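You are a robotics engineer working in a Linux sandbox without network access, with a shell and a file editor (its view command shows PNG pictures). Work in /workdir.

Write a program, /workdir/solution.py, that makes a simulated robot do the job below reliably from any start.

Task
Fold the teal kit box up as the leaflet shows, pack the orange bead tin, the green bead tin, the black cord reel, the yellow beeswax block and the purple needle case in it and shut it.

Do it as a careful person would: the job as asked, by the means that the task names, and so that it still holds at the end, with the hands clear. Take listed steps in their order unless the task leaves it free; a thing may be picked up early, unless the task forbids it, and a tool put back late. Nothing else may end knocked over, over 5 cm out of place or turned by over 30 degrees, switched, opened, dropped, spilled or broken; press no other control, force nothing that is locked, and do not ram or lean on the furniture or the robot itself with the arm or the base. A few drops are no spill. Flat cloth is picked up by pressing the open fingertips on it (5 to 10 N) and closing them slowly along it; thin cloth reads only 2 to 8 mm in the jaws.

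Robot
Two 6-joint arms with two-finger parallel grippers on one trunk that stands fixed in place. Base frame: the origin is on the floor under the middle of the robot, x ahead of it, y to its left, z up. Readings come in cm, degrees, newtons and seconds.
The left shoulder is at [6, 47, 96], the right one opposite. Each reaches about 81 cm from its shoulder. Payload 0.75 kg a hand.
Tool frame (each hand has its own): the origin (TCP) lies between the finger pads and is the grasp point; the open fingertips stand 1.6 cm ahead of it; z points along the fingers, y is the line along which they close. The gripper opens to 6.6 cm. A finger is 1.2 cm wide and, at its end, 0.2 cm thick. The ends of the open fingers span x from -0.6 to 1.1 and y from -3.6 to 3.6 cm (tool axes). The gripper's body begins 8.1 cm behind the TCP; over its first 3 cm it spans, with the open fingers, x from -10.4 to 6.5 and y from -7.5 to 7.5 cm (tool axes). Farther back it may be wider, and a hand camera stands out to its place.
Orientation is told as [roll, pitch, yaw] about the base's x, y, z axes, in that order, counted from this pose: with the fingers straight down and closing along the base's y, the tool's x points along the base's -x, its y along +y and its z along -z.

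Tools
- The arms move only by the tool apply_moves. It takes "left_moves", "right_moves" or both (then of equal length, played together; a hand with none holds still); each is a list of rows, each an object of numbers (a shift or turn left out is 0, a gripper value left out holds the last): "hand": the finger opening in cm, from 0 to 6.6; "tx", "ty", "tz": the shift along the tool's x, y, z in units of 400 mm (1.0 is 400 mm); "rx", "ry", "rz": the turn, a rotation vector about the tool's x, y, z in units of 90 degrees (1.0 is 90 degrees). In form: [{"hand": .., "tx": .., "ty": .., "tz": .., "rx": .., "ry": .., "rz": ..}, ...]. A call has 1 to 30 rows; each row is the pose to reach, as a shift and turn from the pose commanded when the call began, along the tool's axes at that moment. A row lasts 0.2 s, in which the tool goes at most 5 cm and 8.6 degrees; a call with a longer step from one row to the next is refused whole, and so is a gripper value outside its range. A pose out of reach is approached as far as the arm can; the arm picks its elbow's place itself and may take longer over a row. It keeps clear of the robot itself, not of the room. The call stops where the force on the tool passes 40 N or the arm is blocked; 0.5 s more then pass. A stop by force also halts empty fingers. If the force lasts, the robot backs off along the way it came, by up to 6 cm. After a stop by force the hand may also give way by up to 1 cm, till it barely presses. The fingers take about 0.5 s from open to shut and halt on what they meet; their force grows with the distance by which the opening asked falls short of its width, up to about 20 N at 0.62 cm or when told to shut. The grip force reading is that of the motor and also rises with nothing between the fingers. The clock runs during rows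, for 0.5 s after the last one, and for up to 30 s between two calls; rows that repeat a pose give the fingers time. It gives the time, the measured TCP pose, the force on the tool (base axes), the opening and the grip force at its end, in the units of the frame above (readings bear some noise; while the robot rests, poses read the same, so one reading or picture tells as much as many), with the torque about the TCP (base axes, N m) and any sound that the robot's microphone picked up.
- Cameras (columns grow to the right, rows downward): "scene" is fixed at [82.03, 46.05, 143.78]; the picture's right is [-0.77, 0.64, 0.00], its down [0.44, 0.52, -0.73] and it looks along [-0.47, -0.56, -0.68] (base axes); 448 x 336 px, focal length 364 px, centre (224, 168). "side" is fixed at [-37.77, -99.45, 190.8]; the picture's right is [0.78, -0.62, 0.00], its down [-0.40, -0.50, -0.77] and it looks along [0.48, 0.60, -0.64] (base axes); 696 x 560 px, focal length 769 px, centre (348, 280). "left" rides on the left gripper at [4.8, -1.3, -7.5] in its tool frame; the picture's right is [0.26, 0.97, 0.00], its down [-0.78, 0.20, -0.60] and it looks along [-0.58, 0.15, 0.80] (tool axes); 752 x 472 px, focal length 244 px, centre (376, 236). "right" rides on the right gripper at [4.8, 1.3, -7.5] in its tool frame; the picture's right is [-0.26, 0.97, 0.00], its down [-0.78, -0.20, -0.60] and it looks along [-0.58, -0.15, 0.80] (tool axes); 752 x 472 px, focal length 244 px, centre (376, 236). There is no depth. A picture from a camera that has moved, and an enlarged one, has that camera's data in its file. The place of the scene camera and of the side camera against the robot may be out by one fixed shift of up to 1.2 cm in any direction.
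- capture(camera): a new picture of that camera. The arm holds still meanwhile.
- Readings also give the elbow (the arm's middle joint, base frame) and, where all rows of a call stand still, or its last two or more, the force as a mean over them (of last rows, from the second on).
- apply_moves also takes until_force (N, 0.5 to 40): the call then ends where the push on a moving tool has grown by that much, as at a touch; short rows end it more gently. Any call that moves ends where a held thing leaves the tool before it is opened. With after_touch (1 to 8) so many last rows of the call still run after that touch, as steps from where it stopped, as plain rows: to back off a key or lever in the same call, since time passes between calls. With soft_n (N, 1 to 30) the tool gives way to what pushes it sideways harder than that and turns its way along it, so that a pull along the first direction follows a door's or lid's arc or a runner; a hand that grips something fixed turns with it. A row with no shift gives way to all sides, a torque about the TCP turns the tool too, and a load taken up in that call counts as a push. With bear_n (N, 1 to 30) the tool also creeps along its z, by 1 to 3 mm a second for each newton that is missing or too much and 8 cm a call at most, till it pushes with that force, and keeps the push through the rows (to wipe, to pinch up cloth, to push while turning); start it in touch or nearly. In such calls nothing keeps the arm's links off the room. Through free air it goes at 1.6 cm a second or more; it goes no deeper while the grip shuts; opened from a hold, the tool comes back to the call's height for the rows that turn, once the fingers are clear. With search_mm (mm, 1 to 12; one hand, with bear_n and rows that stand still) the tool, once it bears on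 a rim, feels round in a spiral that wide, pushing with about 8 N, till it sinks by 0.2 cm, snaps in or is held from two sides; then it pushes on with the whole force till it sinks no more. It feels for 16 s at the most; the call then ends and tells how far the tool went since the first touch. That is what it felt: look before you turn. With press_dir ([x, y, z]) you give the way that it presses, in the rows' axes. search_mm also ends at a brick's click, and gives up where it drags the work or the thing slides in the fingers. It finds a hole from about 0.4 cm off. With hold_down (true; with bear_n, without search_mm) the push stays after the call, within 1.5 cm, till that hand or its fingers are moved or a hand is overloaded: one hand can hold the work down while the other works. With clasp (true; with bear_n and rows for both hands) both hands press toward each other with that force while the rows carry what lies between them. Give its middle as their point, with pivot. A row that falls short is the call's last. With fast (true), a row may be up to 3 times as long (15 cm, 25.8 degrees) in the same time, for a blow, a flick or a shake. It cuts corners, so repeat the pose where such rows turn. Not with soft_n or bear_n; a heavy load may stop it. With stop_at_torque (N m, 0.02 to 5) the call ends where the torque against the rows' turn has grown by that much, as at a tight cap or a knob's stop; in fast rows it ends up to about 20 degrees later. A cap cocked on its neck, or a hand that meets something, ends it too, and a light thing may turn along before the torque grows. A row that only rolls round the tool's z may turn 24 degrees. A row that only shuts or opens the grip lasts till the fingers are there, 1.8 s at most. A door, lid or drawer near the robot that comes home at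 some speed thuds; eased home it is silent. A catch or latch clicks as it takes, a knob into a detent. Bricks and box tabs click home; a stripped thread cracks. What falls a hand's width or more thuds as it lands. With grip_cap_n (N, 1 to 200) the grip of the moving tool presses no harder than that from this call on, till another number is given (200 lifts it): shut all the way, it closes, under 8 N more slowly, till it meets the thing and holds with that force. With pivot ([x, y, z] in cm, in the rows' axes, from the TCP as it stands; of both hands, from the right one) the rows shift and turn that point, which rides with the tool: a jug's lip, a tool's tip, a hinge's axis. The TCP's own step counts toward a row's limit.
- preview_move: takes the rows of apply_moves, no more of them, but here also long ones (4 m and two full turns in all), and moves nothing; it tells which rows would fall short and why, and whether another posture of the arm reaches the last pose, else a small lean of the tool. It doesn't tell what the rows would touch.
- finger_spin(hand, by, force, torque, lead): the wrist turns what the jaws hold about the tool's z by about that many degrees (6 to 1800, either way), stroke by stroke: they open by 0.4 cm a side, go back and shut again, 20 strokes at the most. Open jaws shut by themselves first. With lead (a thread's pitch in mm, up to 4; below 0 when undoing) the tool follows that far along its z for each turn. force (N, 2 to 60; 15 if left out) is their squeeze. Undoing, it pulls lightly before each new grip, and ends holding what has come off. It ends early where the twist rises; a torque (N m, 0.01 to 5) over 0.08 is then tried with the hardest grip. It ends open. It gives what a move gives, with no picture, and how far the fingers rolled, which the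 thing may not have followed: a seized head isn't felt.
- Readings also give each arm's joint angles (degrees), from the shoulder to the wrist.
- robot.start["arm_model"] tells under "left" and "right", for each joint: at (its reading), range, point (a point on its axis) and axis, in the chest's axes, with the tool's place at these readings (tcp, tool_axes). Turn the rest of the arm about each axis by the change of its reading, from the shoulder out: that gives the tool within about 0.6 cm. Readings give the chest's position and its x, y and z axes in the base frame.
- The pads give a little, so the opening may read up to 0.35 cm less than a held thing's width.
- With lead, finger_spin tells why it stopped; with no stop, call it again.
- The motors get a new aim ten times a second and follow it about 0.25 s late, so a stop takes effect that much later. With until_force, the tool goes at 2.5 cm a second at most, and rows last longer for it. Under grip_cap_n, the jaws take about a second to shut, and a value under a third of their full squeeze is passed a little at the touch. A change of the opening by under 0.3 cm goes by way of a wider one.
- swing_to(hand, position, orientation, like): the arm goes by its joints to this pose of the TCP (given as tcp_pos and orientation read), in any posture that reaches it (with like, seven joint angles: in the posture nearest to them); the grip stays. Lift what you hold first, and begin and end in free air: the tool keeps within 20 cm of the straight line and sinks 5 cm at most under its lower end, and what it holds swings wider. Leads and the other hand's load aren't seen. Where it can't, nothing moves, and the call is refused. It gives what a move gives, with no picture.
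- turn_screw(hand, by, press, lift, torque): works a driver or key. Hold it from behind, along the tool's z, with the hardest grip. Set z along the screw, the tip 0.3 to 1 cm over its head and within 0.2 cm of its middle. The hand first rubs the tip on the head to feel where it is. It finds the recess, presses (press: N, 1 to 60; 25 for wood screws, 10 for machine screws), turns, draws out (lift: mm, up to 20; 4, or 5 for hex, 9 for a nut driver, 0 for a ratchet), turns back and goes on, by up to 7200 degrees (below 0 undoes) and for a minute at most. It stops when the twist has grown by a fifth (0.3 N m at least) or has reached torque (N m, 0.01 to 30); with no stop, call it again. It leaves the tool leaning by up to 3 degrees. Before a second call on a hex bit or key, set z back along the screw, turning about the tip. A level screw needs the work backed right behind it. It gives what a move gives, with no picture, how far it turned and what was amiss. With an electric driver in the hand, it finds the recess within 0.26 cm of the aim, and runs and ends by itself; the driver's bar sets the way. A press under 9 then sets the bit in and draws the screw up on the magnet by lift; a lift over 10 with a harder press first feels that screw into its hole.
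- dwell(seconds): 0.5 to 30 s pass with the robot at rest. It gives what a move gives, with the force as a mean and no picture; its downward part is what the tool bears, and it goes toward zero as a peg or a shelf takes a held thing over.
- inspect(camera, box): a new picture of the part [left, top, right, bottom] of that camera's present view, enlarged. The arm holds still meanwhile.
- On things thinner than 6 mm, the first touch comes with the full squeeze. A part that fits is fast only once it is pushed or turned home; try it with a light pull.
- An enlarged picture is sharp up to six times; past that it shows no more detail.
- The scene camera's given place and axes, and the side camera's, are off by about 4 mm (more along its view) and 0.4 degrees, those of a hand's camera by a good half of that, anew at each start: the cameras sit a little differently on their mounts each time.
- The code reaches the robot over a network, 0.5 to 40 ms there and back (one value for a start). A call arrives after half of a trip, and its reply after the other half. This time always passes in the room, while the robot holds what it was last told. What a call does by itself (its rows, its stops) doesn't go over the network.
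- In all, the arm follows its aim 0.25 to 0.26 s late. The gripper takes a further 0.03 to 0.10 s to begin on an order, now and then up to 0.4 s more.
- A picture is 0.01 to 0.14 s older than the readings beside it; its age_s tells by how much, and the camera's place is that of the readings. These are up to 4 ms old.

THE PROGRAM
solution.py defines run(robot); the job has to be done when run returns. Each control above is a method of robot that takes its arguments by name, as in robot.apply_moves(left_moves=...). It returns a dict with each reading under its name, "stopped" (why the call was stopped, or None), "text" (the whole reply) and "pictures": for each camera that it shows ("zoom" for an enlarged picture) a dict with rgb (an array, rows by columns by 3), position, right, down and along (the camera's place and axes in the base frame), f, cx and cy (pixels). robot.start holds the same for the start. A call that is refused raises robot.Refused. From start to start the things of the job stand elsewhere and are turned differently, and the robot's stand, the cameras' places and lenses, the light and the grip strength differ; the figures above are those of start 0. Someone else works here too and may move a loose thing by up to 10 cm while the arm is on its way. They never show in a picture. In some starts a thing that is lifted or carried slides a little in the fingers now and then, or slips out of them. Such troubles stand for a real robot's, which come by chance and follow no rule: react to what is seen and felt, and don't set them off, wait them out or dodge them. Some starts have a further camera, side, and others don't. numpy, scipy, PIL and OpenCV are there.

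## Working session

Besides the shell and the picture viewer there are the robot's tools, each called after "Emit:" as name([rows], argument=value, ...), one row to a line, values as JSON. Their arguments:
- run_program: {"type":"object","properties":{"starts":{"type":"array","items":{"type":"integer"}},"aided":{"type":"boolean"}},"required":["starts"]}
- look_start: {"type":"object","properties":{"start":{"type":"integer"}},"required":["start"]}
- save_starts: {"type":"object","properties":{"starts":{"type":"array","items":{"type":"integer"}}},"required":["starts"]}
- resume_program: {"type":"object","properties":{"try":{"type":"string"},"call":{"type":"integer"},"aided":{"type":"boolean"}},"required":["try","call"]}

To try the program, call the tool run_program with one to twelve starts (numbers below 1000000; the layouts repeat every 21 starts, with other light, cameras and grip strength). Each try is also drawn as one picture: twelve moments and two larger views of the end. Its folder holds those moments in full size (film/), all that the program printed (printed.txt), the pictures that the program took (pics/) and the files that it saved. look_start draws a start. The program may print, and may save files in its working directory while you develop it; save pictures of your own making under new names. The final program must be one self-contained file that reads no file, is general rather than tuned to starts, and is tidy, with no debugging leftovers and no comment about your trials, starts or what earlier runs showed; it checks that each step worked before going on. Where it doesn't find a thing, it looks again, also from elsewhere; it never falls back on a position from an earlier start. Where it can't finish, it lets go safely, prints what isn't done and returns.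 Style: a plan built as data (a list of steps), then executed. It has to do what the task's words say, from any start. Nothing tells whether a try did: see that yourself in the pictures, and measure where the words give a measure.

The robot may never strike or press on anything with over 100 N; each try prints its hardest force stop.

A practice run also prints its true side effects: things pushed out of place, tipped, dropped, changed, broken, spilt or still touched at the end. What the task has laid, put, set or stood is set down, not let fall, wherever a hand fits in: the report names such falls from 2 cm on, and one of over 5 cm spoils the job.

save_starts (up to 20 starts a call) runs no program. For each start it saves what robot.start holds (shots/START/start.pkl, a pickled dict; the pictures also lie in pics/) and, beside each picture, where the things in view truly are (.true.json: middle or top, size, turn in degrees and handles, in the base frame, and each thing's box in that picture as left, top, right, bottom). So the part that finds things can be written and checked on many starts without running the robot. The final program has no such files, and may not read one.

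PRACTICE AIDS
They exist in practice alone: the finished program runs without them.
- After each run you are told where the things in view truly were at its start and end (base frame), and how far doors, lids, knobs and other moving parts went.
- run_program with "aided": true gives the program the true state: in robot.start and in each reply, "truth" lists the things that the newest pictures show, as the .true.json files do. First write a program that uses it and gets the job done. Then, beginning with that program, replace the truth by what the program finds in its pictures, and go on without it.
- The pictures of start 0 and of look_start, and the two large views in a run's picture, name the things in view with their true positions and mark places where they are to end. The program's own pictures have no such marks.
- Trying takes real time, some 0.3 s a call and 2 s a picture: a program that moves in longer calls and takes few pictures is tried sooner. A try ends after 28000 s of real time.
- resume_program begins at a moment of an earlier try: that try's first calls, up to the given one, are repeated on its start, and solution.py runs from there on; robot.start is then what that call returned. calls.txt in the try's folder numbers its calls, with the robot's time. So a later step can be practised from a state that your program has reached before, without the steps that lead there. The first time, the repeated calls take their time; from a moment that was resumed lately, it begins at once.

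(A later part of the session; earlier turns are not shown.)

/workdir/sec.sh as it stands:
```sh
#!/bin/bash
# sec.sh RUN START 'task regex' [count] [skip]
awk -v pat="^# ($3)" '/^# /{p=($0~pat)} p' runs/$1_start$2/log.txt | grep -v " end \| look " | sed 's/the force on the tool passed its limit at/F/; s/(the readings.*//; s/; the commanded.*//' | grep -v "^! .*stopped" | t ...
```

```bash
cd /workdir && F='s/LF-*[0-9]* //; s/RF-*[0-9]* //; s/LB[0-9]* //; s/RB[0-9]* //; s/ t0$//; s/@[0-9.,-]*//'; G='s/LS[0-9]* //; s/RS[0-9]* //; s/FW-*[0-9]* //'; for s in 9 0 1 2 3 4; do echo "--- $s"; ./sec.sh 087 $s 'wall top' 90 | grep "stroke\|turned\|tru\|STOP" | sed "$F; $G" | cut -c1-90; done; ./sec.sh 087 9 'inner wall' 24 | sed "$F" | cut -c1-110
```

```text
--- 9
= tru WT12 
= tru WT25 
  247 stroke 4.03 [[-0.22,0.34],[2.56,2.98]] w3.84 g0 F28/0 | WT27 IW5 
= tru WT22 IW5 
  257 stroke 4.02 [[0.06,0.41],[2.92,3.14]] w3.96 g10 F30/0 | WT49 IW20 
= tru WT22 IW6 
  267 stroke 4.08 [[-1.19,0.33],[1.44,2.79]] w3.60 g0 F27/0 | WT80 IW18 
= tru WT42 IW7 
  276 turned [[-0.91,2.02],[-0.79,2.15]] w0.18 g33 F21/-0 | WT35 IW103 
= tru WT33 IW46 
--- 0
= tru WT8 
= tru WT16 IW1 
= tru WT25 IW4 
  285 stroke 4.06 [[-1.31,0.29],[1.24,2.63]] w3.46 g0 F30/-0 | WT89 IW14 
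= tru WT47 IW5 
  294 turned [[-1.29,1.85],[-1.12,2.02]] w0.24 g20 F22/0 | WT129 IW12 
= tru WT67 IW6 
--- 1
= tru WT12 IW-1 
= tru WT20 
= tru WT28 
  274 stroke 4.11 [[-0.45,0.39],[2.43,3.09]] w3.95 g6 F28/0 | WT58 IW11 
= tru WT25 
  284 stroke 4.01 [[-1.06,0.33],[1.72,2.92]] w3.80 g0 F26/-0 | WT30 IW0 
= tru WT30 
  294 stroke 4.20 [[-1.38,0.31],[1.29,2.78]] w3.64 g0 F27/0 | WT88 IW10 
= tru WT45 IW1 
  303 turned [[-1.84,1.99],[-1.7,2.14]] w0.20 g30 F24/0 | WT121 IW17 
= tru WT63 IW8 
--- 2
  STOP stopped in row 2 (left hand): F 49 N 
= tru WT1 
= tru WT15 
= tru WT28 
  STOP stopped in row 28 (left hand): the held thing left the tool
  362 stroke 4.04 [[-0.27,0.09],[2.23,2.58]] w3.53 g0 F24/-0 | WT84 IW9 
= tru WT43 
  371 turned [[0.45,1.52],[0.58,1.66]] w0.19 g33 F16/0 | WT130 IW8 
= tru WT67 IW1 
--- 3
= tru WT9 IW-1 
= tru WT18 
= tru WT26 
  317 stroke 4.05 [[-0.39,0.22],[2.57,3.01]] w4.07 g8 F29/0 | WT66 IW11 
= tru WT34 
  326 turned [[-0.86,1.26],[-0.66,1.47]] w0.29 g20 F21/1 | WT24 IW122 
= tru WT29 IW49 
--- 4
= tru WT12 
= tru WT27 
  237 stroke 4.08 [[-0.02,0.26],[2.81,2.99]] w3.93 g10 F29/0 | WT64 IW11 
  STOP stopped in row 2 (left hand): F 43 N 
= tru WT33 
  246 turned [[-0.86,1.81],[-0.71,1.96]] w0.21 g33 F22/1 | WT15 IW128  t1
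= tru WT25 IW56 
# inner wall call 324 t=659
  332 under [[-1.81,7.82],[2.24,2.65]] w6.57 g1 F-5/23 | FW50 WT36 IW39 LS77 RS74 
  333 upright [[-3.64,7.98],[0.41,2.77]] w6.60 g1 F-4/24 | FW84 WT36 IW39 LS76 RS74 
  334 roll 163.92 3 [[-3.25,5.56],[0.03,3.08]] w4.11 g1 F0/22 | FW93 WT32 IW46 LS78 RS74 
  335 roll 178.33 3 [[-3.26,4.83],[0.27,2.62]] w4.17 g2 F8/22 | FW92 WT32 IW61 LS80 RS74 
  336 roll 182.35 6 [[-3.22,4.64],[0.45,2.59]] w4.20 g2 F14/23 | FW92 WT31 IW66 LS80 RS74 
  337 roll 186.95 9 [[-3.15,4.42],[0.28,2.57]] w3.90 g4 F18/22 | FW92 WT29 IW72 LS81 RS74 
  338 roll 217.11 9 [[-3.17,2.69],[0.27,1.05]] w3.81 g2 F5/22 | FW87 WT53 IW78 LS81 RS84 
  STOP stopped in row 3 (left hand): the held thing left the tool
  STOP stopped in row 1 (left hand): the held thing left the tool
  343 roll 247.06 9 [[-2.01,1.06],[0.25,0.45]] w2.34 g4 F-5/14 | FW88 WT67 IW92 LS87 RS87 
  STOP stopped in row 3 (left hand): the held thing left the tool
  346 narrow [[-1.77,0.98],[0.17,0.75]] w1.95 g3 F-2/12 | FW88 WT69 IW96 LS88 RS88 
  347 squeeze [[-0.75,0.8],[0.12,0.74]] w0.87 g32 F-1/11 | FW90 WT71 IW109 LS88 RS88 
  350 rock [[-0.66,2.32],[0.28,2.48]] w0.96 g33 F17/12 | FW91 WT68 IW112 LS88 RS88 
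  353 rock [[-0.66,1.8],[0.31,1.97]] w0.99 g33 F10/11 | FW91 WT65 IW115 LS88 RS88 
  356 rock [[-0.68,2.47],[0.27,2.64]] w0.96 g33 F16/11 | FW91 WT64 IW116 LS88 RS88 
  359 rock [[-0.66,2.88],[0.25,3.04]] w0.93 g34 F20/10 | FW91 WT61 IW119 LS88 RS88 
  362 rock [[-0.63,2.6],[0.28,2.76]] w0.93 g33 F18/10 | FW91 WT62 IW118 LS88 RS88 
  365 rock [[-0.65,2.84],[0.27,3.0]] w0.93 g33 F25/10 | FW91 WT61 IW118 LS88 RS88 
= est FW51 WT44 IW63 LS82 RS80 
= tru FW52 WT34 IW71 LS82 RS80 
# inner wall call 371 t=735
  379 under [[-1.82,7.78],[2.26,2.59]] w6.60 g0 F-4/23 | FW51 WT34 IW71 LS82 RS80 
```

```bash
cd /workdir && F='s/LF-*[0-9]* //; s/RF-*[0-9]* //; s/LB[0-9]* //; s/RB[0-9]* //; s/ t0$//; s/@[0-9.,-]*//; s/LS[0-9]* //; s/RS[0-9]* //'; for s in 0 2; do echo "--- $s"; ./sec.sh 087 $s 'inner wall' 70 | grep -v "under\|upright\|roll\|route\|est\|held thing" | sed "$F" | cut -c1-90; done
```

```text
--- 0
# inner wall call 336 t=635
  349 narrow [[-1.93,1.5],[0.25,1.21]] w2.20 g8 F10/24 | FW90 WT98 IW57 
  350 squeeze [[-1.89,1.44],[0.23,1.27]] w2.13 g20 F11/24 | FW90 WT98 IW57 
  351 lift [[-1.68,1.67],[0.24,1.01]] w2.03 g17 F8/23 | FW88 WT97 IW61 
  352 rock [[-1.67,1.53],[0.32,1.51]] w1.99 g16 F15/22 | FW88 WT97 IW62 
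  353 lift [[-1.58,1.74],[0.3,1.1]] w1.99 g16 F8/21 | FW88 WT96 IW62 
  354 rock [[-1.56,1.76],[0.37,1.74]] w1.93 g19 F14/21 | FW88 WT96 IW63 
  355 lift [[-1.47,1.95],[0.32,1.34]] w1.89 g18 F5/20 | FW88 WT95 IW64 
  356 rock [[-1.41,1.93],[0.41,1.92]] w1.82 g17 F13/20 | FW88 WT95 IW64 
  357 lift [[-1.33,2.03],[0.4,1.45]] w1.82 g17 F5/19 | FW88 WT94 IW66 
  358 rock [[-1.28,2.02],[0.5,2.01]] w1.78 g16 F13/20 | FW88 WT94 IW66 
  359 lift [[-1.23,2.06],[0.45,1.49]] w1.78 g17 F5/18 | FW88 WT93 IW67 
  360 rock [[-1.19,2.04],[0.56,2.03]] w1.75 g15 F12/19 | FW88 WT93 IW67 
  361 lift [[-1.1,2.09],[0.52,1.54]] w1.71 g15 F4/17 | FW88 WT89 IW73 
  362 rock [[-1.04,2.1],[0.64,2.09]] w1.68 g14 F12/17 | FW88 WT88 IW73 
= tru FW54 WT67 IW41 
# inner wall call 368 t=690
  383 narrow [[-1.35,1.53],[0.63,1.29]] w1.99 g4 F3/15 | FW88 WT94 IW66 
  384 squeeze [[-1.33,1.48],[0.63,1.33]] w1.96 g19 F2/15 | FW88 WT94 IW66 
  385 lift [[-1.11,1.92],[0.64,1.33]] w1.85 g16 F4/14 | FW88 WT91 IW69 
  386 rock [[-1.09,1.83],[0.69,1.83]] w1.78 g15 F10/14 | FW88 WT91 IW70 
  387 lift [[-0.86,2.37],[0.7,1.83]] w1.65 g12 F3/14 | FW88 WT89 IW73 
  388 rock [[-0.82,2.31],[0.75,2.3]] w1.57 g20 F10/14 | FW88 WT89 IW73 
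  389 lift [[-0.55,2.72],[0.74,2.28]] w1.36 g20 F2/12 | FW88 WT78 IW90 
  390 rock [[-0.43,2.69],[0.83,2.69]] w1.26 g20 F9/12 | FW89 WT78 IW90 
  391 lift [[-0.38,2.93],[0.84,2.52]] w1.29 g20 F1/11 | FW89 WT71 IW99 
  392 rock [[-0.14,2.86],[0.94,2.85]] w1.08 g16 F6/11 | FW89 WT72 IW100 
  395 rock [[0.02,3.46],[1.08,3.64]] w1.08 g20 F27/11 | FW91 WT70 IW103 
  398 rock [[-0.13,1.82],[1.14,2.04]] w1.29 g20 F15/12 | FW91 WT69 IW105 
= tru FW55 WT58 IW57 
# inner wall call 404 t=751
  420 narrow [[-1.33,0.6],[0.65,0.36]] w1.99 g2 F-4/13 | FW88 WT79 IW86  t1
  421 squeeze [[-1.09,0.58],[0.61,0.46]] w1.71 g18 F-3/14 | FW89 WT78 IW90  t1
  422 lift [[-0.99,0.84],[0.63,0.29]] w1.71 g19 F5/12 | FW89 WT69 IW102 
  423 rock [[-0.72,0.29],[0.68,0.29]] w1.40 g13 F2/13 | FW89 WT72 IW100 
  424 lift [[-0.99,0.56],[0.63,0.01]] w1.71 g19 F3/11 | FW90 WT71 IW108 
  heard click, click
  425 rock [[-0.13,0.19],[0.75,0.19]] w0.88 g15 F2/12 | FW90 WT84 IW97 
= tru FW89 WT84 IW95 
--- 2
# inner wall call 475 t=940
  494 narrow [[-1.95,0.7],[0.42,0.39]] w2.39 g20 F-5/13 | FW88 WT97 IW61  t4
  495 squeeze [[-1.91,0.67],[0.43,0.49]] w2.35 g31 F-4/14 | FW88 WT96 IW62  t4
  496 lift [[-1.16,0.32],[0.38,-0.18]] w1.62 g33 F0/12 | FW89 WT72 IW99 
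  497 rock [[-0.26,-0.02],[0.58,-0.02]] w0.84 g25 F1/11 | FW90 WT72 IW108 
  heard click, click
  500 rock [[-0.26,3.37],[0.7,3.54]] w0.97 g33 F26/13 | FW91 WT91 IW90 
= tru FW89 WT91 IW88 
```

```bash
cd /workdir && ls && wc src/* && cat mk.py && cat dev/extra.py && cat sec.sh lg.sh
```

```text
__pycache__
dev
lg.sh
mk.py
mk.sh
pics
runs
sec.sh
shots
solution.py
src
start0
   337   1655  14141 src/a_core.py
   336   2133  17695 src/b_box.py
   242   1540  12331 src/c_room.py
   556   3226  27436 src/d_tasks.py
   542   3496  30761 src/e_job.py
  2013  12050 102364 total
#!/usr/bin/env python3
"""mk.py final | mk.py STOP [LIMIT] [try:ck ...]"""
import sys,glob,base64,py_compile,os,time,re
os.chdir('/workdir'); s=''.join(open(f).read() for f in sorted(glob.glob('src/*.py')))
if sys.argv[1]!='final':
    a=sys.argv[1:]; cks={}
    for item in a[2:]:
        t,n=item.split(':'); log=open(f'runs/{t}/log.txt').read()
        T=float(re.search(rf'^# .* call {n} t=(\d+)',log,re.M)[1])
        calls=[l.split() for l in open(f'runs/{t}/calls.txt') if l[0].isdigit()]
        c=[int(c[0]) for c in calls if abs(float(c[1])-T)<1.2 and c[3] in('inspect','capture')]
        cks[T]=(c[-1],base64.b64encode(open(f'runs/{t}/ck_{n}.pkl','rb').read()).decode()); print(t,'call',c[-1])
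    s+=f'\nSTOP={a[0]}\nLIMIT={a[1] if len(a)>1 else 3000}\nCKS={cks!r}\n'+open('dev/harness.py').read()
    if os.path.exists('dev/extra.py'): s+=open('dev/extra.py').read()
open('solution.py','w').write(s); py_compile.compile('solution.py',doraise=True); print(time.strftime('%H:%M'),len(s.splitlines()))
_co=Job.carry_out
def _co2(job,tasks,later):
    if isinstance(tasks[0],RaiseBack) and getattr(job,'bad',0): raise Trouble('front not locked')
    try: _co(job,tasks,later)
    except Trouble as e:
        if not isinstance(tasks[0],(FrontTask,Pack)): raise
        LOG.append('TROUBLE %s'%e); SUM.append('FAIL'); job.bad=isinstance(tasks[0],FrontTask)
Job.carry_out=_co2
#!/bin/bash
# sec.sh RUN START 'task regex' [count] [skip]
awk -v pat="^# ($3)" '/^# /{p=($0~pat)} p' runs/$1_start$2/log.txt | grep -v " end \| look " | sed 's/the force on the tool passed its limit at/F/; s/(the readings.*//; s/; the commanded.*//' | grep -v "^! .*stopped" | tail -n +${5:-1} | head -${4:-60} | cut -c1-160
#!/bin/bash
# lg.sh RUN START [grep -v pattern] [from] [count]
grep -v " end \| look \|^= est${3:+\\|$3}" runs/$1_start$2/log.txt | tail -n +${4:-1} | head -${5:-60} | cut -c1-150
```

```bash
cd /workdir && cat src/d_tasks.py
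```

```text
# ---------------------------------------------------------------- the tasks

class Section:
    """The upright plane across a crease; a spot in it is (outward from the crease, above the table).

    At a positive tilt the hand leans inward and its outer finger is the higher one.
    `flip` is 1 or -1 and tells which way round the hand is turned.
    """

    def __init__(self, box, at, out, flip):
        self.origin, self.out, self.flip = box.at(*at), box.axes @ [*out, 0], flip

    def middle(self, spot, tilt, grip=None, press=0, offset=0):
        rot = turn(np.cross(self.out, UP) * tilt) @ aim_tool(-UP, -self.out * self.flip)
        return Way(self.origin + self.out * spot[0] + UP * spot[1], rot, TIPS + Y * self.flip * offset, grip, -UP * press)

    def inner(self, spot, tilt, width, press=0):
        return self.middle(spot, tilt, width, press, width / 2)

    def outer(self, spot, tilt, width, press=0):
        return self.middle(spot, tilt, width, press, -width / 2)

    def tips(self, arm):
        """Where the inner and the outer fingertip really are."""
        points = [arm.where(TIPS + Y * self.flip * side * arm.width / 2).point for side in (1, -1)]
        return (np.array(points) - self.origin) @ np.column_stack([self.out, UP])


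def along_card(*links, face=CARD / 2):
    """The spot on the card's outer face at the end of (length, angle) links from a crease."""
    spot, direction = np.array([0, CARD / 2]), 0
    for length, angle in links:
        direction += angle
        spot = spot + length * heading(direction)
    return spot + face * heading(direction - 90)


UPRIGHT, LOCKED = 80, {'front wall': 89.5, 'wall top': 83, 'inner wall': 96}  # only the tabs keep the wall upright


def sprung_back(peak):
    """The angle at which a crease comes to rest after it was bent this far."""
    return 0.58 * (peak - 13)


class Task:
    """Something to be done to the box, attempted until `done` holds for what the cameras show.

    `course` gives, for each arm, the waypoints that decide where the box has to stand,
    and `outcome` the angles that the creases should have afterwards. Things in its way
    are put `ASIDE` so far from the middle of the workplace.
    """
    choices, outcome, tries = (1, -1), {}, 4
    KEEP_FREE, ASIDE = np.zeros((0, 3)), 43

    def course(self, box, choice):
        return {}


class Fold(Task):
    """Turns a panel up and well past its goal, so that it springs back to it.

    That takes up to three goes: cracking the flat crease, turning the panel over in a pinch,
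    and pressing it down farther than a pinching hand can lean.
    """
    tries, SPAN, STEEP, PINCHED = 10, 6.3, 42, 132

    def __init__(self, name, at, out, length, peak, least):
        self.name, self.at, self.out, self.length = name, at, out, length
        self.peak, self.least, self.dwell = peak, least, 0
        self.outcome = {name: sprung_back(peak)}

    def angle(self, box):
        return sum(box[name] for name in self.outcome)

    def done(self, job):
        return self.angle(job.box) >= self.least

    def course(self, box, flip):
        section, length, pinched = Section(box, self.at, self.out, flip), self.length, min(self.peak, self.PINCHED)
        return {'left': [section.outer((length + 1, 8), -4, self.SPAN), section.outer((length + 1, 0.3), -22, 4),
                         section.outer((length + 0.5, 0), -4, self.SPAN), section.inner((length - self.SPAN, CARD), self.STEEP, 5.6),
                         section.outer(along_card((length - 1.6, pinched)), pinched - 90, 0.3),
                         *[section.inner((-4.8, CARD), self.STEEP, 2.5)] * (self.peak > pinched)]}

    def attempt(self, job, flip):
        section, angle = Section(job.box, self.at, self.out, flip), self.angle(job.box)
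        if angle < 17:
            self.crack(job, section, angle)
            return {self.name: 27}
        if angle < 55 or self.peak <= self.PINCHED:
            peak = self.turn_over(job, section, angle)
        else:
            peak = self.press_over(job, section, angle, self.peak)
        if peak == self.peak:
            self.least, self.dwell = self.least - 2, min(30, self.dwell + 10)
        return {self.name: sprung_back(peak)}

    def crack(self, job, section, angle):
        """The inner finger holds the card down; the outer one bears on the edge and levers it up."""
        arm, span = job.left, self.SPAN
        edge = along_card((self.length, angle))[0]
        reach, tilt = edge + 0.6, -2.4
        job.travel(arm, section.outer((reach, 8), -4.5, span))
        arm.move(section.outer((reach, 1), -4.5, span))
        arm.move(section.outer((reach, 0.15), -4.5, span), step=0.4, hold=1)
        arm.bear(section.outer((reach, 0), -4.5, span), press=2, hold=2)
        for nudge in (1.2, 0.5, 0.5, 0.5):
            if section.tips(arm)[1, 0] < edge:
                break
            arm.bear(*[section.outer((reach - nudge * t, 0), -4.5, span) for t in (0.3, 0.6, 1)], press=2, hold=2)
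            reach -= nudge
        pin = (reach - span, CARD)
        arm.bear(section.outer((reach, 0), -3.4, span), section.inner(pin, tilt, span), press=10, hold=1)
        for steepest in (14, self.STEEP) if angle < 6 else (self.STEEP,):
            for _ in range(3):
                arm.bear(section.inner(pin, tilt, span), press=20, hold=3)
                step = np.diff(section.tips(arm)[:, 1])[0] + CARD - 0.02
                if abs(step) < 0.05:
                    break
                tilt -= np.clip(np.degrees(step / span), -1, 1)
            arm.bear(section.inner(pin, tilt, span).opened(edge - 0.45), press=20, hold=5, grip_cap_n=12)
            job.note('shut', section.tips(arm))
            behind = span - self.length
            arm.bear(*[section.inner((pin[0], CARD + 0.2 * sin(max(t, 0))), t,
                                     behind * cos(t) + np.sqrt(self.length ** 2 - (behind * sin(t)) ** 2)).opened(None)
                       for t in (*(tilt + np.arange(0.7, 3, 0.7)), *np.arange(2, steepest + 2.5, 2.5))], press=20, hold=4)
            job.note('tilt', section.tips(arm))
            pin = (section.tips(arm)[0, 0], CARD)
            if steepest < self.STEEP:
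                arm.bear(section.inner(pin, steepest, WIDE), section.inner(pin, tilt + 1, WIDE), press=20, hold=1)
                span = WIDE
        arm.bear(*[section.inner(pin, self.STEEP, width) for width in np.linspace(arm.width, WIDE, 4)], press=8, hold=1)
        arm.rise(9)

    def turn_over(self, job, section, angle, press=3, drag=0):
        """Scoops up the raised edge, pinches the panel, turns it and eases it back."""
        arm, edge, peak = job.left, along_card((self.length, angle)), min(self.peak, self.PINCHED)
        first = np.clip(angle + 35, 68, 90)
        low, tilt = max(0.3, edge[1] - 1.9 * sin(first)), first - 90
        hold_at = self.length - (edge[1] - low) / sin(first)
        scoop = (edge[0] - (edge[1] - low) / np.tan(np.radians(first - 5)) - 0.2, low)

        def pinched(at_angle, force, outward=0):
            return section.outer(along_card((hold_at, at_angle)) + (outward, 0), at_angle - 90, 0.3, force).opened(0)

        job.travel(arm, section.outer(edge + (1.5, 6), tilt, 4))
        arm.move(section.outer((edge[0] + 1.2, edge[1] + 3), tilt, 4), section.outer((edge[0] + 1, low + 1.2), tilt, 4))
        arm.move(section.outer((edge[0] + 0.6, low), tilt, 4), section.outer(scoop, tilt, 4), step=0.4, hold=1)
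        job.note('scoop', section.tips(arm))
        arm.move(*[section.outer(scoop, tilt, width) for width in (3.1, 2.2, 1.4)],
                 section.outer(np.add(scoop, (0, 0.2)), tilt, 1).opened(0), hold=1, grip_cap_n=200)
        job.note('grip', section.tips(arm))
        arm.move(pinched(first - 12 * bool(drag), press),
                 *[pinched(a, press, drag * t ** 0.5) for a, t in np.linspace((first, 0.3), (peak, 1), 9)], hold=1)
        job.note('turned', section.tips(arm))
        if self.dwell and peak == self.peak:
            arm.wait(self.dwell)
        arm.move(*[pinched(a, 1) for a in np.linspace(peak, sprung_back(peak) + 8, 8)])
        arm.move(pinched(sprung_back(peak) + 8, 0).opened(4.5), hold=1)
        arm.rise(9)
        return peak

    def press_over(self, job, section, angle, peak):
        """The inner finger holds the card down far behind the crease; the outer one closes on the panel."""
        arm, edge = job.left, along_card((self.length, angle))
        pin = (max(edge[0] + 0.3 - WIDE, -5), CARD)
        angles = np.linspace(angle, peak, 80)
        edges = np.array([along_card((self.length, a)) for a in angles]) - pin
        up_pad = np.interp(angles, [angle, angle + 30], [edges[0, 1], 1.2])
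        tilts = np.minimum(self.STEEP, bearing(edges.T) - np.degrees(np.arcsin(up_pad / norm(edges, axis=1))))
        by_pad = np.sum(edges.T * (heading(tilts) - 0.087 * heading(tilts + 90)), 0)
        by_tip = np.sum(edges.T * heading(angles - 90), 0) / np.maximum(0.5, cos(angles - 90 - tilts))
        widths = np.where(angles > tilts + 85, np.maximum(by_pad, by_tip), by_pad)
        rows = np.cumsum(np.maximum(abs(np.gradient(tilts)) / 2.5, abs(np.gradient(widths)) / 0.2))
        picks, narrowest = np.searchsorted(rows, np.arange(rows[-1], 0, -1)[::-1]), widths[-1] - 0.3
        grips = narrowest + np.floor(np.maximum(0, widths - 0.7 - narrowest) / 0.32) * 0.32

        above = section.outer((edge[0] + 0.6, 8), 0, WIDE)
        job.travel(arm, above)
        arm.move(above, section.outer((edge[0] + 0.6, 1.5), 0, WIDE))
        arm.move(section.inner((pin[0], 0.45), 0, WIDE), step=0.5, hold=1)
        arm.bear(section.inner(pin, 0, WIDE), press=18, hold=3)
        arm.bear(section.inner(pin, 0, widths[0]).opened(grips[0]), press=18, hold=1, grip_cap_n=18)
        job.note('shut', section.tips(arm))
        arm.bear(*[section.inner((pin[0], CARD + 0.2 * sin(tilts[i])), tilts[i], widths[i]).opened(grips[i]) for i in picks],
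                 press=18, hold=4)
        job.note('stroke', widths[-1], section.tips(arm))
        if self.dwell:
            arm.wait(self.dwell)
        pin = (section.tips(arm)[0, 0], CARD)
        arm.bear(*[section.inner(pin, tilts[-1], width) for width in np.arange(WIDE, arm.width, -0.9)[::-1]],
                 section.inner(pin, 12, WIDE), press=14, hold=1)
        arm.rise(9)
        return peak


class WallTop(Fold):
    """Works both creases of the narrow strip between the front wall and the inner wall.

    The tabs only find their slots if the two give about equally. Pressing on the edge bends
    the nearer crease; a pinch that bears down and drags outward bends the farther one.
    """
    tries = 12

    def __init__(self):
        super().__init__('wall top', (0, -10.7), (0, -1), 4.8, 136, 57)
        self.outcome, self.PINCHED = {'wall top': 38, 'inner wall': 32}, self.peak

    def attempt(self, job, flip):
        section, angle = Section(job.box, self.at, self.out, flip), self.angle(job.box)
        if angle < 19:
            self.crack(job, section, angle)
            return {'wall top': 10 + angle, 'inner wall': 0}
        if angle < 32:
            return {'wall top': sprung_back(self.press_over(job, section, angle, 96) - 18), 'inner wall': 0}
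        self.turn_over(job, section, angle, press=15, drag=2.5)
        self.least, self.dwell = self.least - 2, 15
        return self.outcome


class Ear(Task):
    """One fingertip stands on the base like a compass's point; the other sweeps the ear in."""
    tries, PIVOT = 7, (1.7, -4.0)
    SWEEP = densify([(136, 6.6, -16, 9), (105, 6.6, -16, 9), (80, 6.6, 3, 10), (76, 6.2, 6, 10), (66, 5.0, 13, 9),
                     (56, 3.7, 16, 9), (43, 2.0, 18, 8), (27, 0.6, 20, -4)], (5.1, 0.48, 5, 4.1))

    def __init__(self, side, end, least, dwell):
        self.name, self.least, self.dwell = f'{side} {end} ear', least, dwell
        self.corner = np.array([-1 if side == 'left' else 1, -1 if end == 'front' else 1])
        self.outcome = {self.name: least + 3}

    def done(self, job):
        return job.box[self.name] >= self.least

    def ways(self, box, flip):
        inward, onward = box.axes @ X * -self.corner[0], box.axes @ Y * self.corner[1]
        pivot = box.at(*self.corner * (8.65, 6.1)) + inward * self.PIVOT[0] + onward * self.PIVOT[1]
        ways = []
        for angle, width, lean, tilt in self.SWEEP:
            out, ahead = inward * cos(angle) + onward * sin(angle), inward * sin(angle) - onward * cos(angle)
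            rot = turn(np.cross(out, UP) * tilt) @ turn(np.cross(UP, ahead) * lean) @ aim_tool(-UP, -out * flip)
            ways.append(Way(pivot + UP * (0.3 + 0.6 * abs(sin(lean))), rot, TIPS + Y * flip * width / 2, width))
        return ways

    def course(self, box, flip):
        ways = self.ways(box, flip)
        return {'left': [ways[0].shifted(UP * 8), *ways[::6], ways[-1]]}

    def attempt(self, job, flip):
        arm, ways = job.left, self.ways(job.box, flip)
        begin = 0 if job.box[self.name] < 15 else min(10, int(job.box[self.name] / 9))
        job.travel(arm, ways[begin].shifted(UP * 8))
        arm.move(ways[begin].shifted(UP * 1.5))
        arm.move(ways[begin], step=0.6, hold=1)
        arm.bear(ways[begin], press=20, hold=3)
        job.note('down', arm.where(ways[begin].tip).point - ways[begin].point)
        arm.bear(*ways[begin + 1:], press=20, hold=2)
        job.note('swept')
        if self.dwell:
            arm.wait(self.dwell)
        arm.bear(*ways[:14:-1], press=14)
        arm.rise(9)
        self.least, self.dwell = self.least - 1.5, min(30, self.dwell + 12)
        return self.outcome


class SteadiedTask(Task):
    """Work for the left hand at a crease, while the right hand holds the box down from the other end."""

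    def hold(self, box):
        along = box.axes @ [0, sin(self.SLANT), -cos(self.SLANT)]
        rot = max((aim_tool(along, box.axes @ X * flip) for flip in (1, -1)), key=lambda rot: rot[2, 0])
        return Way(box.at(*self.HOLD_AT), rot, TIPS - X * 0.6, 3.5)

    def section(self, box, flip):
        return Section(box, self.CREASE, (0, np.sign(self.CREASE[1])), flip)

    def course(self, box, flip):
        hold = self.hold(box)
        return {'right': [hold.shifted(UP * 4 - 3 * hold.rot[:, 2]), hold], 'left': self.left_course(self.section(box, flip))}

    def attempt(self, job, flip):
        hold = self.hold(job.box)
        clear = hold.shifted(UP * 4 - 3 * hold.rot[:, 2])
        job.travel(job.right, clear)
        job.right.settle(hold.shifted(UP * 0.8), within=0.08, tries=4)
        job.right.move(hold.pushing(-UP * self.PRESS), hold=2)
        expected = self.work(job, self.section(job.box, flip))
        job.right.move(hold.shifted(UP * 1.5), clear)
        return expected or self.outcome


class FrontTask(SteadiedTask):
    CREASE, SLANT, PRESS = (0, -6.4), -35, 13
    CHAIN = ('front wall', 'wall top', 'inner wall')
    LEAN, PUSH_AT = -52, 3.4

    @staticmethod
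    def spot(wall, top, inner, at):
        """The spot on the inner wall's outer face at a distance from its crease."""
        return along_card((4.3, wall), (0.65, top), (at, inner))

    def left_course(self, section):
        return [section.outer(spot, self.LEAN, WIDE) for spot in ((9.5, 5.5), (3.2, 1.1), (0, self.PUSH_AT))]

    def push_upright(self, job, section):
        """With the inner wall between the open fingers, the outer one pushes the front wall upright."""
        arm, wall, fingers = job.left, job.box['front wall'], heading(90 + self.LEAN)
        under = along_card((4.3, wall)) - fingers * 0.9 if wall < 38 else along_card((self.PUSH_AT, wall))
        ways = [section.outer(under + shift, self.LEAN, WIDE) for shift in ((1.2, 0) + 6 * fingers, (1.2, 0), (0, 0))]
        job.travel(arm, ways[0], alone=False)
        arm.move(*ways, step=1.2)
        job.note('under', section.tips(arm))
        arm.move(*[section.outer(along_card((self.PUSH_AT, angle)), self.LEAN, WIDE).pushing(-section.out * (angle - 30) / 15)
                   for angle in np.linspace(max(wall, 38) + 5, 90, 9)], hold=2)
        job.note('upright', section.tips(arm))
        return ways


class RaiseFront(FrontTask):
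    """Lifts the front wall by the inner wall, which stands up from its edge, and then pushes it upright."""
    name, outcome, tries, HOLD_AT = 'front wall', {'front wall': 48}, 6, (0, 3.2, CARD)

    def done(self, job):
        return job.box['front wall'] > 38

    def pinch(self, section, wall, top, total, at=2.4, grip=0):
        return section.outer(self.spot(wall, top, total - wall - top, at), total - 90, 0.3).opened(grip)

    def left_course(self, section):
        return super().left_course(section) + [self.pinch(section, 0, 50, 65), self.pinch(section, 60, 40, 106)]

    def work(self, job, section):
        arm, (wall, top, inner) = job.left, (job.box[name] for name in self.CHAIN)
        if wall > 17:
            ways = self.push_upright(job, section)
            arm.wait(15)
            return arm.move(ways[1].shifted(UP), ways[0].shifted(UP * 2))
        total = wall + top + inner
        job.travel(arm, self.pinch(section, wall, top, total, 8).shifted(UP), alone=False)
        arm.move(*[self.pinch(section, wall, top, total, at, 3.5) for at in (6, 2.4)], hold=1)
        arm.move(self.pinch(section, wall, top, total), hold=2, grip_cap_n=200)
        job.note('grip', section.tips(arm))
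        for poses in (((wall, total, 0), (25, 106, 3)), ((25, 106, 3), (62, 106, 5))):
            arm.move(*[self.pinch(section, w, top, t).pushing(-section.out * push) for w, t, push in densify(poses, (5, 6, 9))], hold=2)
            job.note('lifted', section.tips(arm))
        arm.move(*[self.pinch(section, w, top, t) for w, t in np.linspace((62, 106), (30, 30 + top + inner), 6)])
        arm.move(self.pinch(section, 30, top, 30 + top + inner, grip=4.5), hold=1)
        arm.rise(13)
        return {'front wall': 27}


class RollOver(FrontTask):
    """While the outer finger keeps the front wall upright, the inner one rolls the inner wall over the ears.

    A squeeze then snaps the tabs into their slots.
    """
    name, outcome, tries, HOLD_AT = 'inner wall', LOCKED, 5, (0, 4.5, CARD)
    HINGE, PRESS_AT = np.array([-0.45, 4.75]), 3.0

    def done(self, job):
        return job.box['front wall'] > UPRIGHT

    def left_course(self, section):
        return super().left_course(section) + [section.outer((0, height), 0, 3) for height in (1.5, 10)]

    def astride(self, section, direction, press):
        inner = self.HINGE + self.PRESS_AT * heading(direction)
        outer = np.array([0.05, np.interp(direction, [160, 195, 235], [3.3, 2.2, 1.7])])
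        return section.inner(inner, min(-8, bearing(outer - inner)), norm(outer - inner), press)

    def work(self, job, section):
        arm, press = job.left, 3
        self.push_upright(job, section)
        arm.move(self.astride(section, 160, 1).pushing(-section.out * 3), step=0.6, angle=4, hold=1)
        for _ in range(14):
            direction = bearing(section.tips(arm)[0] - self.HINGE) % 360
            job.note('roll', direction, press, section.tips(arm))
            if direction > 225:
                break
            arm.move(self.astride(section, direction + 13, press), step=0.5, angle=4, hold=1)
            press = min(20, press + 3 * (bearing(section.tips(arm)[0] - self.HINGE) % 360 < direction + 8))
        return self.lock(job, section)

    def lock(self, job, section):
        """Rocks the squeezing hand: that lifts tabs that jam on the base, and presses down those that stand too high."""
        arm = job.left
        arm.heard.clear()

        def clicks():
            return ' '.join(arm.heard).count('click')

        def squeezing(height, tilt, press, pull=0):
            way = section.outer((0.05, height), tilt, max(0.8, arm.width - 0.4)).opened(0)
            return way.pushing(section.out * pull - UP * press)

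        if arm.width > 2.2:
            arm.move(section.outer((0.05, 1.3), -7, 1.9, 2), hold=1, grip_cap_n=200)
            job.note('narrow', section.tips(arm))
        arm.move(squeezing(1.3, -4, 2), hold=3, grip_cap_n=200)
        job.note('squeeze', section.tips(arm))
        for count in range(6):
            if clicks() > 1:
                break
            height = section.tips(arm)[1, 1]
            if arm.width > 1.15:
                arm.move(squeezing(height, -19, 5, 4 + 2 * count), angle=4, hold=3)
                job.note('lift', section.tips(arm))
                arm.move(squeezing(height, 0, 2, 4 + 2 * count), angle=4, hold=2)
            else:
                height = np.interp(count, [0, 3], [2.2, 3.4])
                arm.move(section.outer((0.05, height), -4, 1.5), hold=1)
                arm.move(squeezing(height, -12, 4), hold=2)
                arm.move(squeezing(height, 10, 12 + 2 * count), angle=4, hold=2)
            job.note('rock', section.tips(arm))
        arm.move(section.middle((-0.45, section.tips(arm)[1, 1] + 0.3), 0, 4), hold=1)
        arm.rise(12)
        return self.outcome if clicks() else dict(zip(self.CHAIN, (52, 50, 50)))


class BackTask(SteadiedTask):
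    CREASE, HOLD_AT, SLANT, PRESS = (-3, 6.4), (5.8, -6.3, 4.45), 54, 10


class RaiseBack(BackTask):
    """Lifts the lid by its flap till the back wall stands upright, and eases it back.

    No thing may lie behind the lid by then, as it would have to be carried high over it.
    """
    name, outcome = 'back wall', {'back wall': 46, 'lid': 3}
    KEEP_FREE, ASIDE = grid_points((-39, 10), (27, 21), 3, 0).reshape(-1, 3), 0

    def done(self, job):
        return job.box['back wall'] >= 35

    @staticmethod
    def flap(section, lift, direction, at, grip=None):
        return section.middle(along_card((16.15, lift), (at, direction - lift), face=0), direction - 90, grip)

    def left_course(self, section):
        return [self.flap(section, *pose) for pose in ((0, 58, 8), (0, 58, 1.9), (46, 98, 1.9), (92, 138, 1.9))]

    def work(self, job, section):
        arm, box = job.left, job.box
        lift = bearing(along_card((4.35, box['back wall']), (11.8, box['lid'])))
        direction = max(58, box['back wall'] + box['lid'] + box['flap'])
        job.travel(arm, self.flap(section, lift, direction, 8).shifted(UP * 2), alone=False)
        arm.move(self.flap(section, lift, direction, 5.5, 3), self.flap(section, lift, direction, 1.9, 3), hold=1)
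        arm.move(self.flap(section, lift, direction, 1.9, 0), hold=2)
        job.note('grip', section.tips(arm))
        arm.move(*[self.flap(section, *pose, 1.9) for pose in np.linspace((lift, direction), (92, 138), 20)], hold=10)
        job.note('raised', section.tips(arm))
        arm.move(*[self.flap(section, *pose, 1.9) for pose in np.linspace((92, 138), (48, 101), 10)])
        arm.move(self.flap(section, 48, 101, 1.9, 4), hold=1)
        arm.move(self.flap(section, 48, 101, 8, WIDE))


class Shut(BackTask):
    """Pushes the lid over from behind, bends the flap in ahead of it and presses the lid home."""
    name, outcome = 'lid', {'back wall': 90, 'lid': 90, 'flap': 90}
    # the lid's angle, the flap's, how far from their crease the two fingers bear, the back wall's give
    TUCK = ((44, 50, 2.2, 2.2, 0), (47, 70, 2.2, 2.2, 0), (49, 90, 2.2, 2.2, 0), (51, 106, 2.1, 2.2, 0.2),
            (60, 108, 2.1, 2.5, 0.4), (68, 106, 2.1, 3.0, 0.4), (74, 104, 2.0, 3.3, 0.4))
    # the outer fingertip's spot and the hand's tilt
    HOME = ((-7.8, 6.3, 19), (-7.9, 5.9, 18), (-8.2, 5.5, 10), (-8.5, 5.1, 2), (-8.7, 4.8, -6))

    def done(self, job):
        return job.box['back wall'] > 80 and job.box['back wall'] + job.box['lid'] > 175

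    @staticmethod
    def behind(section, lift, shift=(0, 0)):
        if lift > 90:
            spot = along_card((4.35, 90), (9.6, lift - 90))
        else:
            spot = 16.2 * heading(lift) - (0.05, np.interp(lift, [35, 75], [4, 2.2]))
        return section.outer(spot + shift, np.interp(lift, [100, 130], [0, -24]), 6.4)

    @staticmethod
    def astride(section, lid, flap, on_flap, on_lid, give):
        inner = along_card((4.35, 90), (11.8, lid), (on_flap, flap)) + (give, 0)
        outer = along_card((4.35, 90), (11.8 - on_lid, lid)) + (give, 0)
        return section.middle((inner + outer) / 2, bearing(outer - inner), norm(outer - inner))

    def left_course(self, section):
        return [self.behind(section, 38, (2, 11)), *[self.behind(section, lift) for lift in (38, 90, 130)],
                *[self.astride(section, *pose) for pose in self.TUCK[::3]], section.outer((-8.7, 4.5), -6, 3.6)]

    def work(self, job, section):
        arm, box = job.left, job.box
        lift = min(85, bearing(along_card((4.35, box['back wall']), (11.8, box['lid']))) - 8)
        job.travel(arm, self.behind(section, lift, (2, 11)), alone=False)
        arm.move(self.behind(section, lift, (2, 0)))
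        arm.move(*[self.behind(section, angle) for angle in np.linspace(lift, 130, 24)], hold=1)
        job.note('over', section.tips(arm))
        for pose in self.TUCK:
            arm.settle(self.astride(section, *pose), within=0.2, tries=1)
            job.note('tuck', section.tips(arm))
        width = arm.way.grip
        for reach, height, tilt in self.HOME:
            arm.settle(section.outer((reach, height), tilt, width), within=0.25, tries=1)
            job.note('home', section.tips(arm))
        arm.move(section.outer((-8.7, 4.5), -6, width, 5), hold=2)
        arm.wait(5)
        arm.move(section.outer((-8.7, 5.8), -6, width), hold=1)
        arm.rise(16)


class Pack(Task):
    """Puts a thing in its slot, by way of a nearer spot on the table if need be."""
    tries = 7

    def __init__(self, thing):
        self.thing, self.name = thing, thing.name

    def done(self, job):
        return job.inside(self.thing)

    def attempt(self, job, _):
        x, y, angle = self.thing.slot
        slots = np.array([(*job.box.at(x, y)[:2], job.box.place[2] + angle + half, 0) for half in (0, 180)])
        if not job.transfer(self.thing, slots, CARD):
            spots = job.free_spots(self.thing, job.box.points(FACES))
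            spots[:, 3] += norm(spots[:, :2] - (33, job.box.place[1] - 4), axis=1) / 2
            if not job.transfer(self.thing, spots, 0):
                raise Trouble(f'no hand can take the {self.name}')
        return {}


def side_panel(side):
    sign = -1 if side == 'left' else 1
    return Fold(f'{side} side', (8.65 * sign, 0), (sign, 0), 4.35, 152, 83)


def wing(side):
    sign = -1 if side == 'left' else 1
    return Fold(f'{side} wing', (8.2 * sign, 18), (sign, 0), 3.55, 152, 83)


def make_plan():
    """The leaflet's steps and the packing; within a step the order is free."""
    sides = ('left', 'right')
    return [
        ('raise the sides', [side_panel(side) for side in sides]),
        ('turn the ears in', [Ear(side, 'front', 73, 0) for side in sides] + [Ear(side, 'back', 84, 12) for side in sides]),
        ('crease the wall top', [WallTop()]),
        ('raise the front wall', [RaiseFront()]),
        ('roll the inner wall over', [RollOver()]),
        ('turn the wings and the flap in', [wing(side) for side in sides]
         + [Fold('flap', (0, 22.55), (0, 1), 3.6, 110, 48)]),
        ('raise the back wall', [RaiseBack()]),
        *[(f'pack the {thing.name}', [Pack(thing)]) for thing in THINGS],
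        ('shut the lid', [Shut()]),
    ]
```

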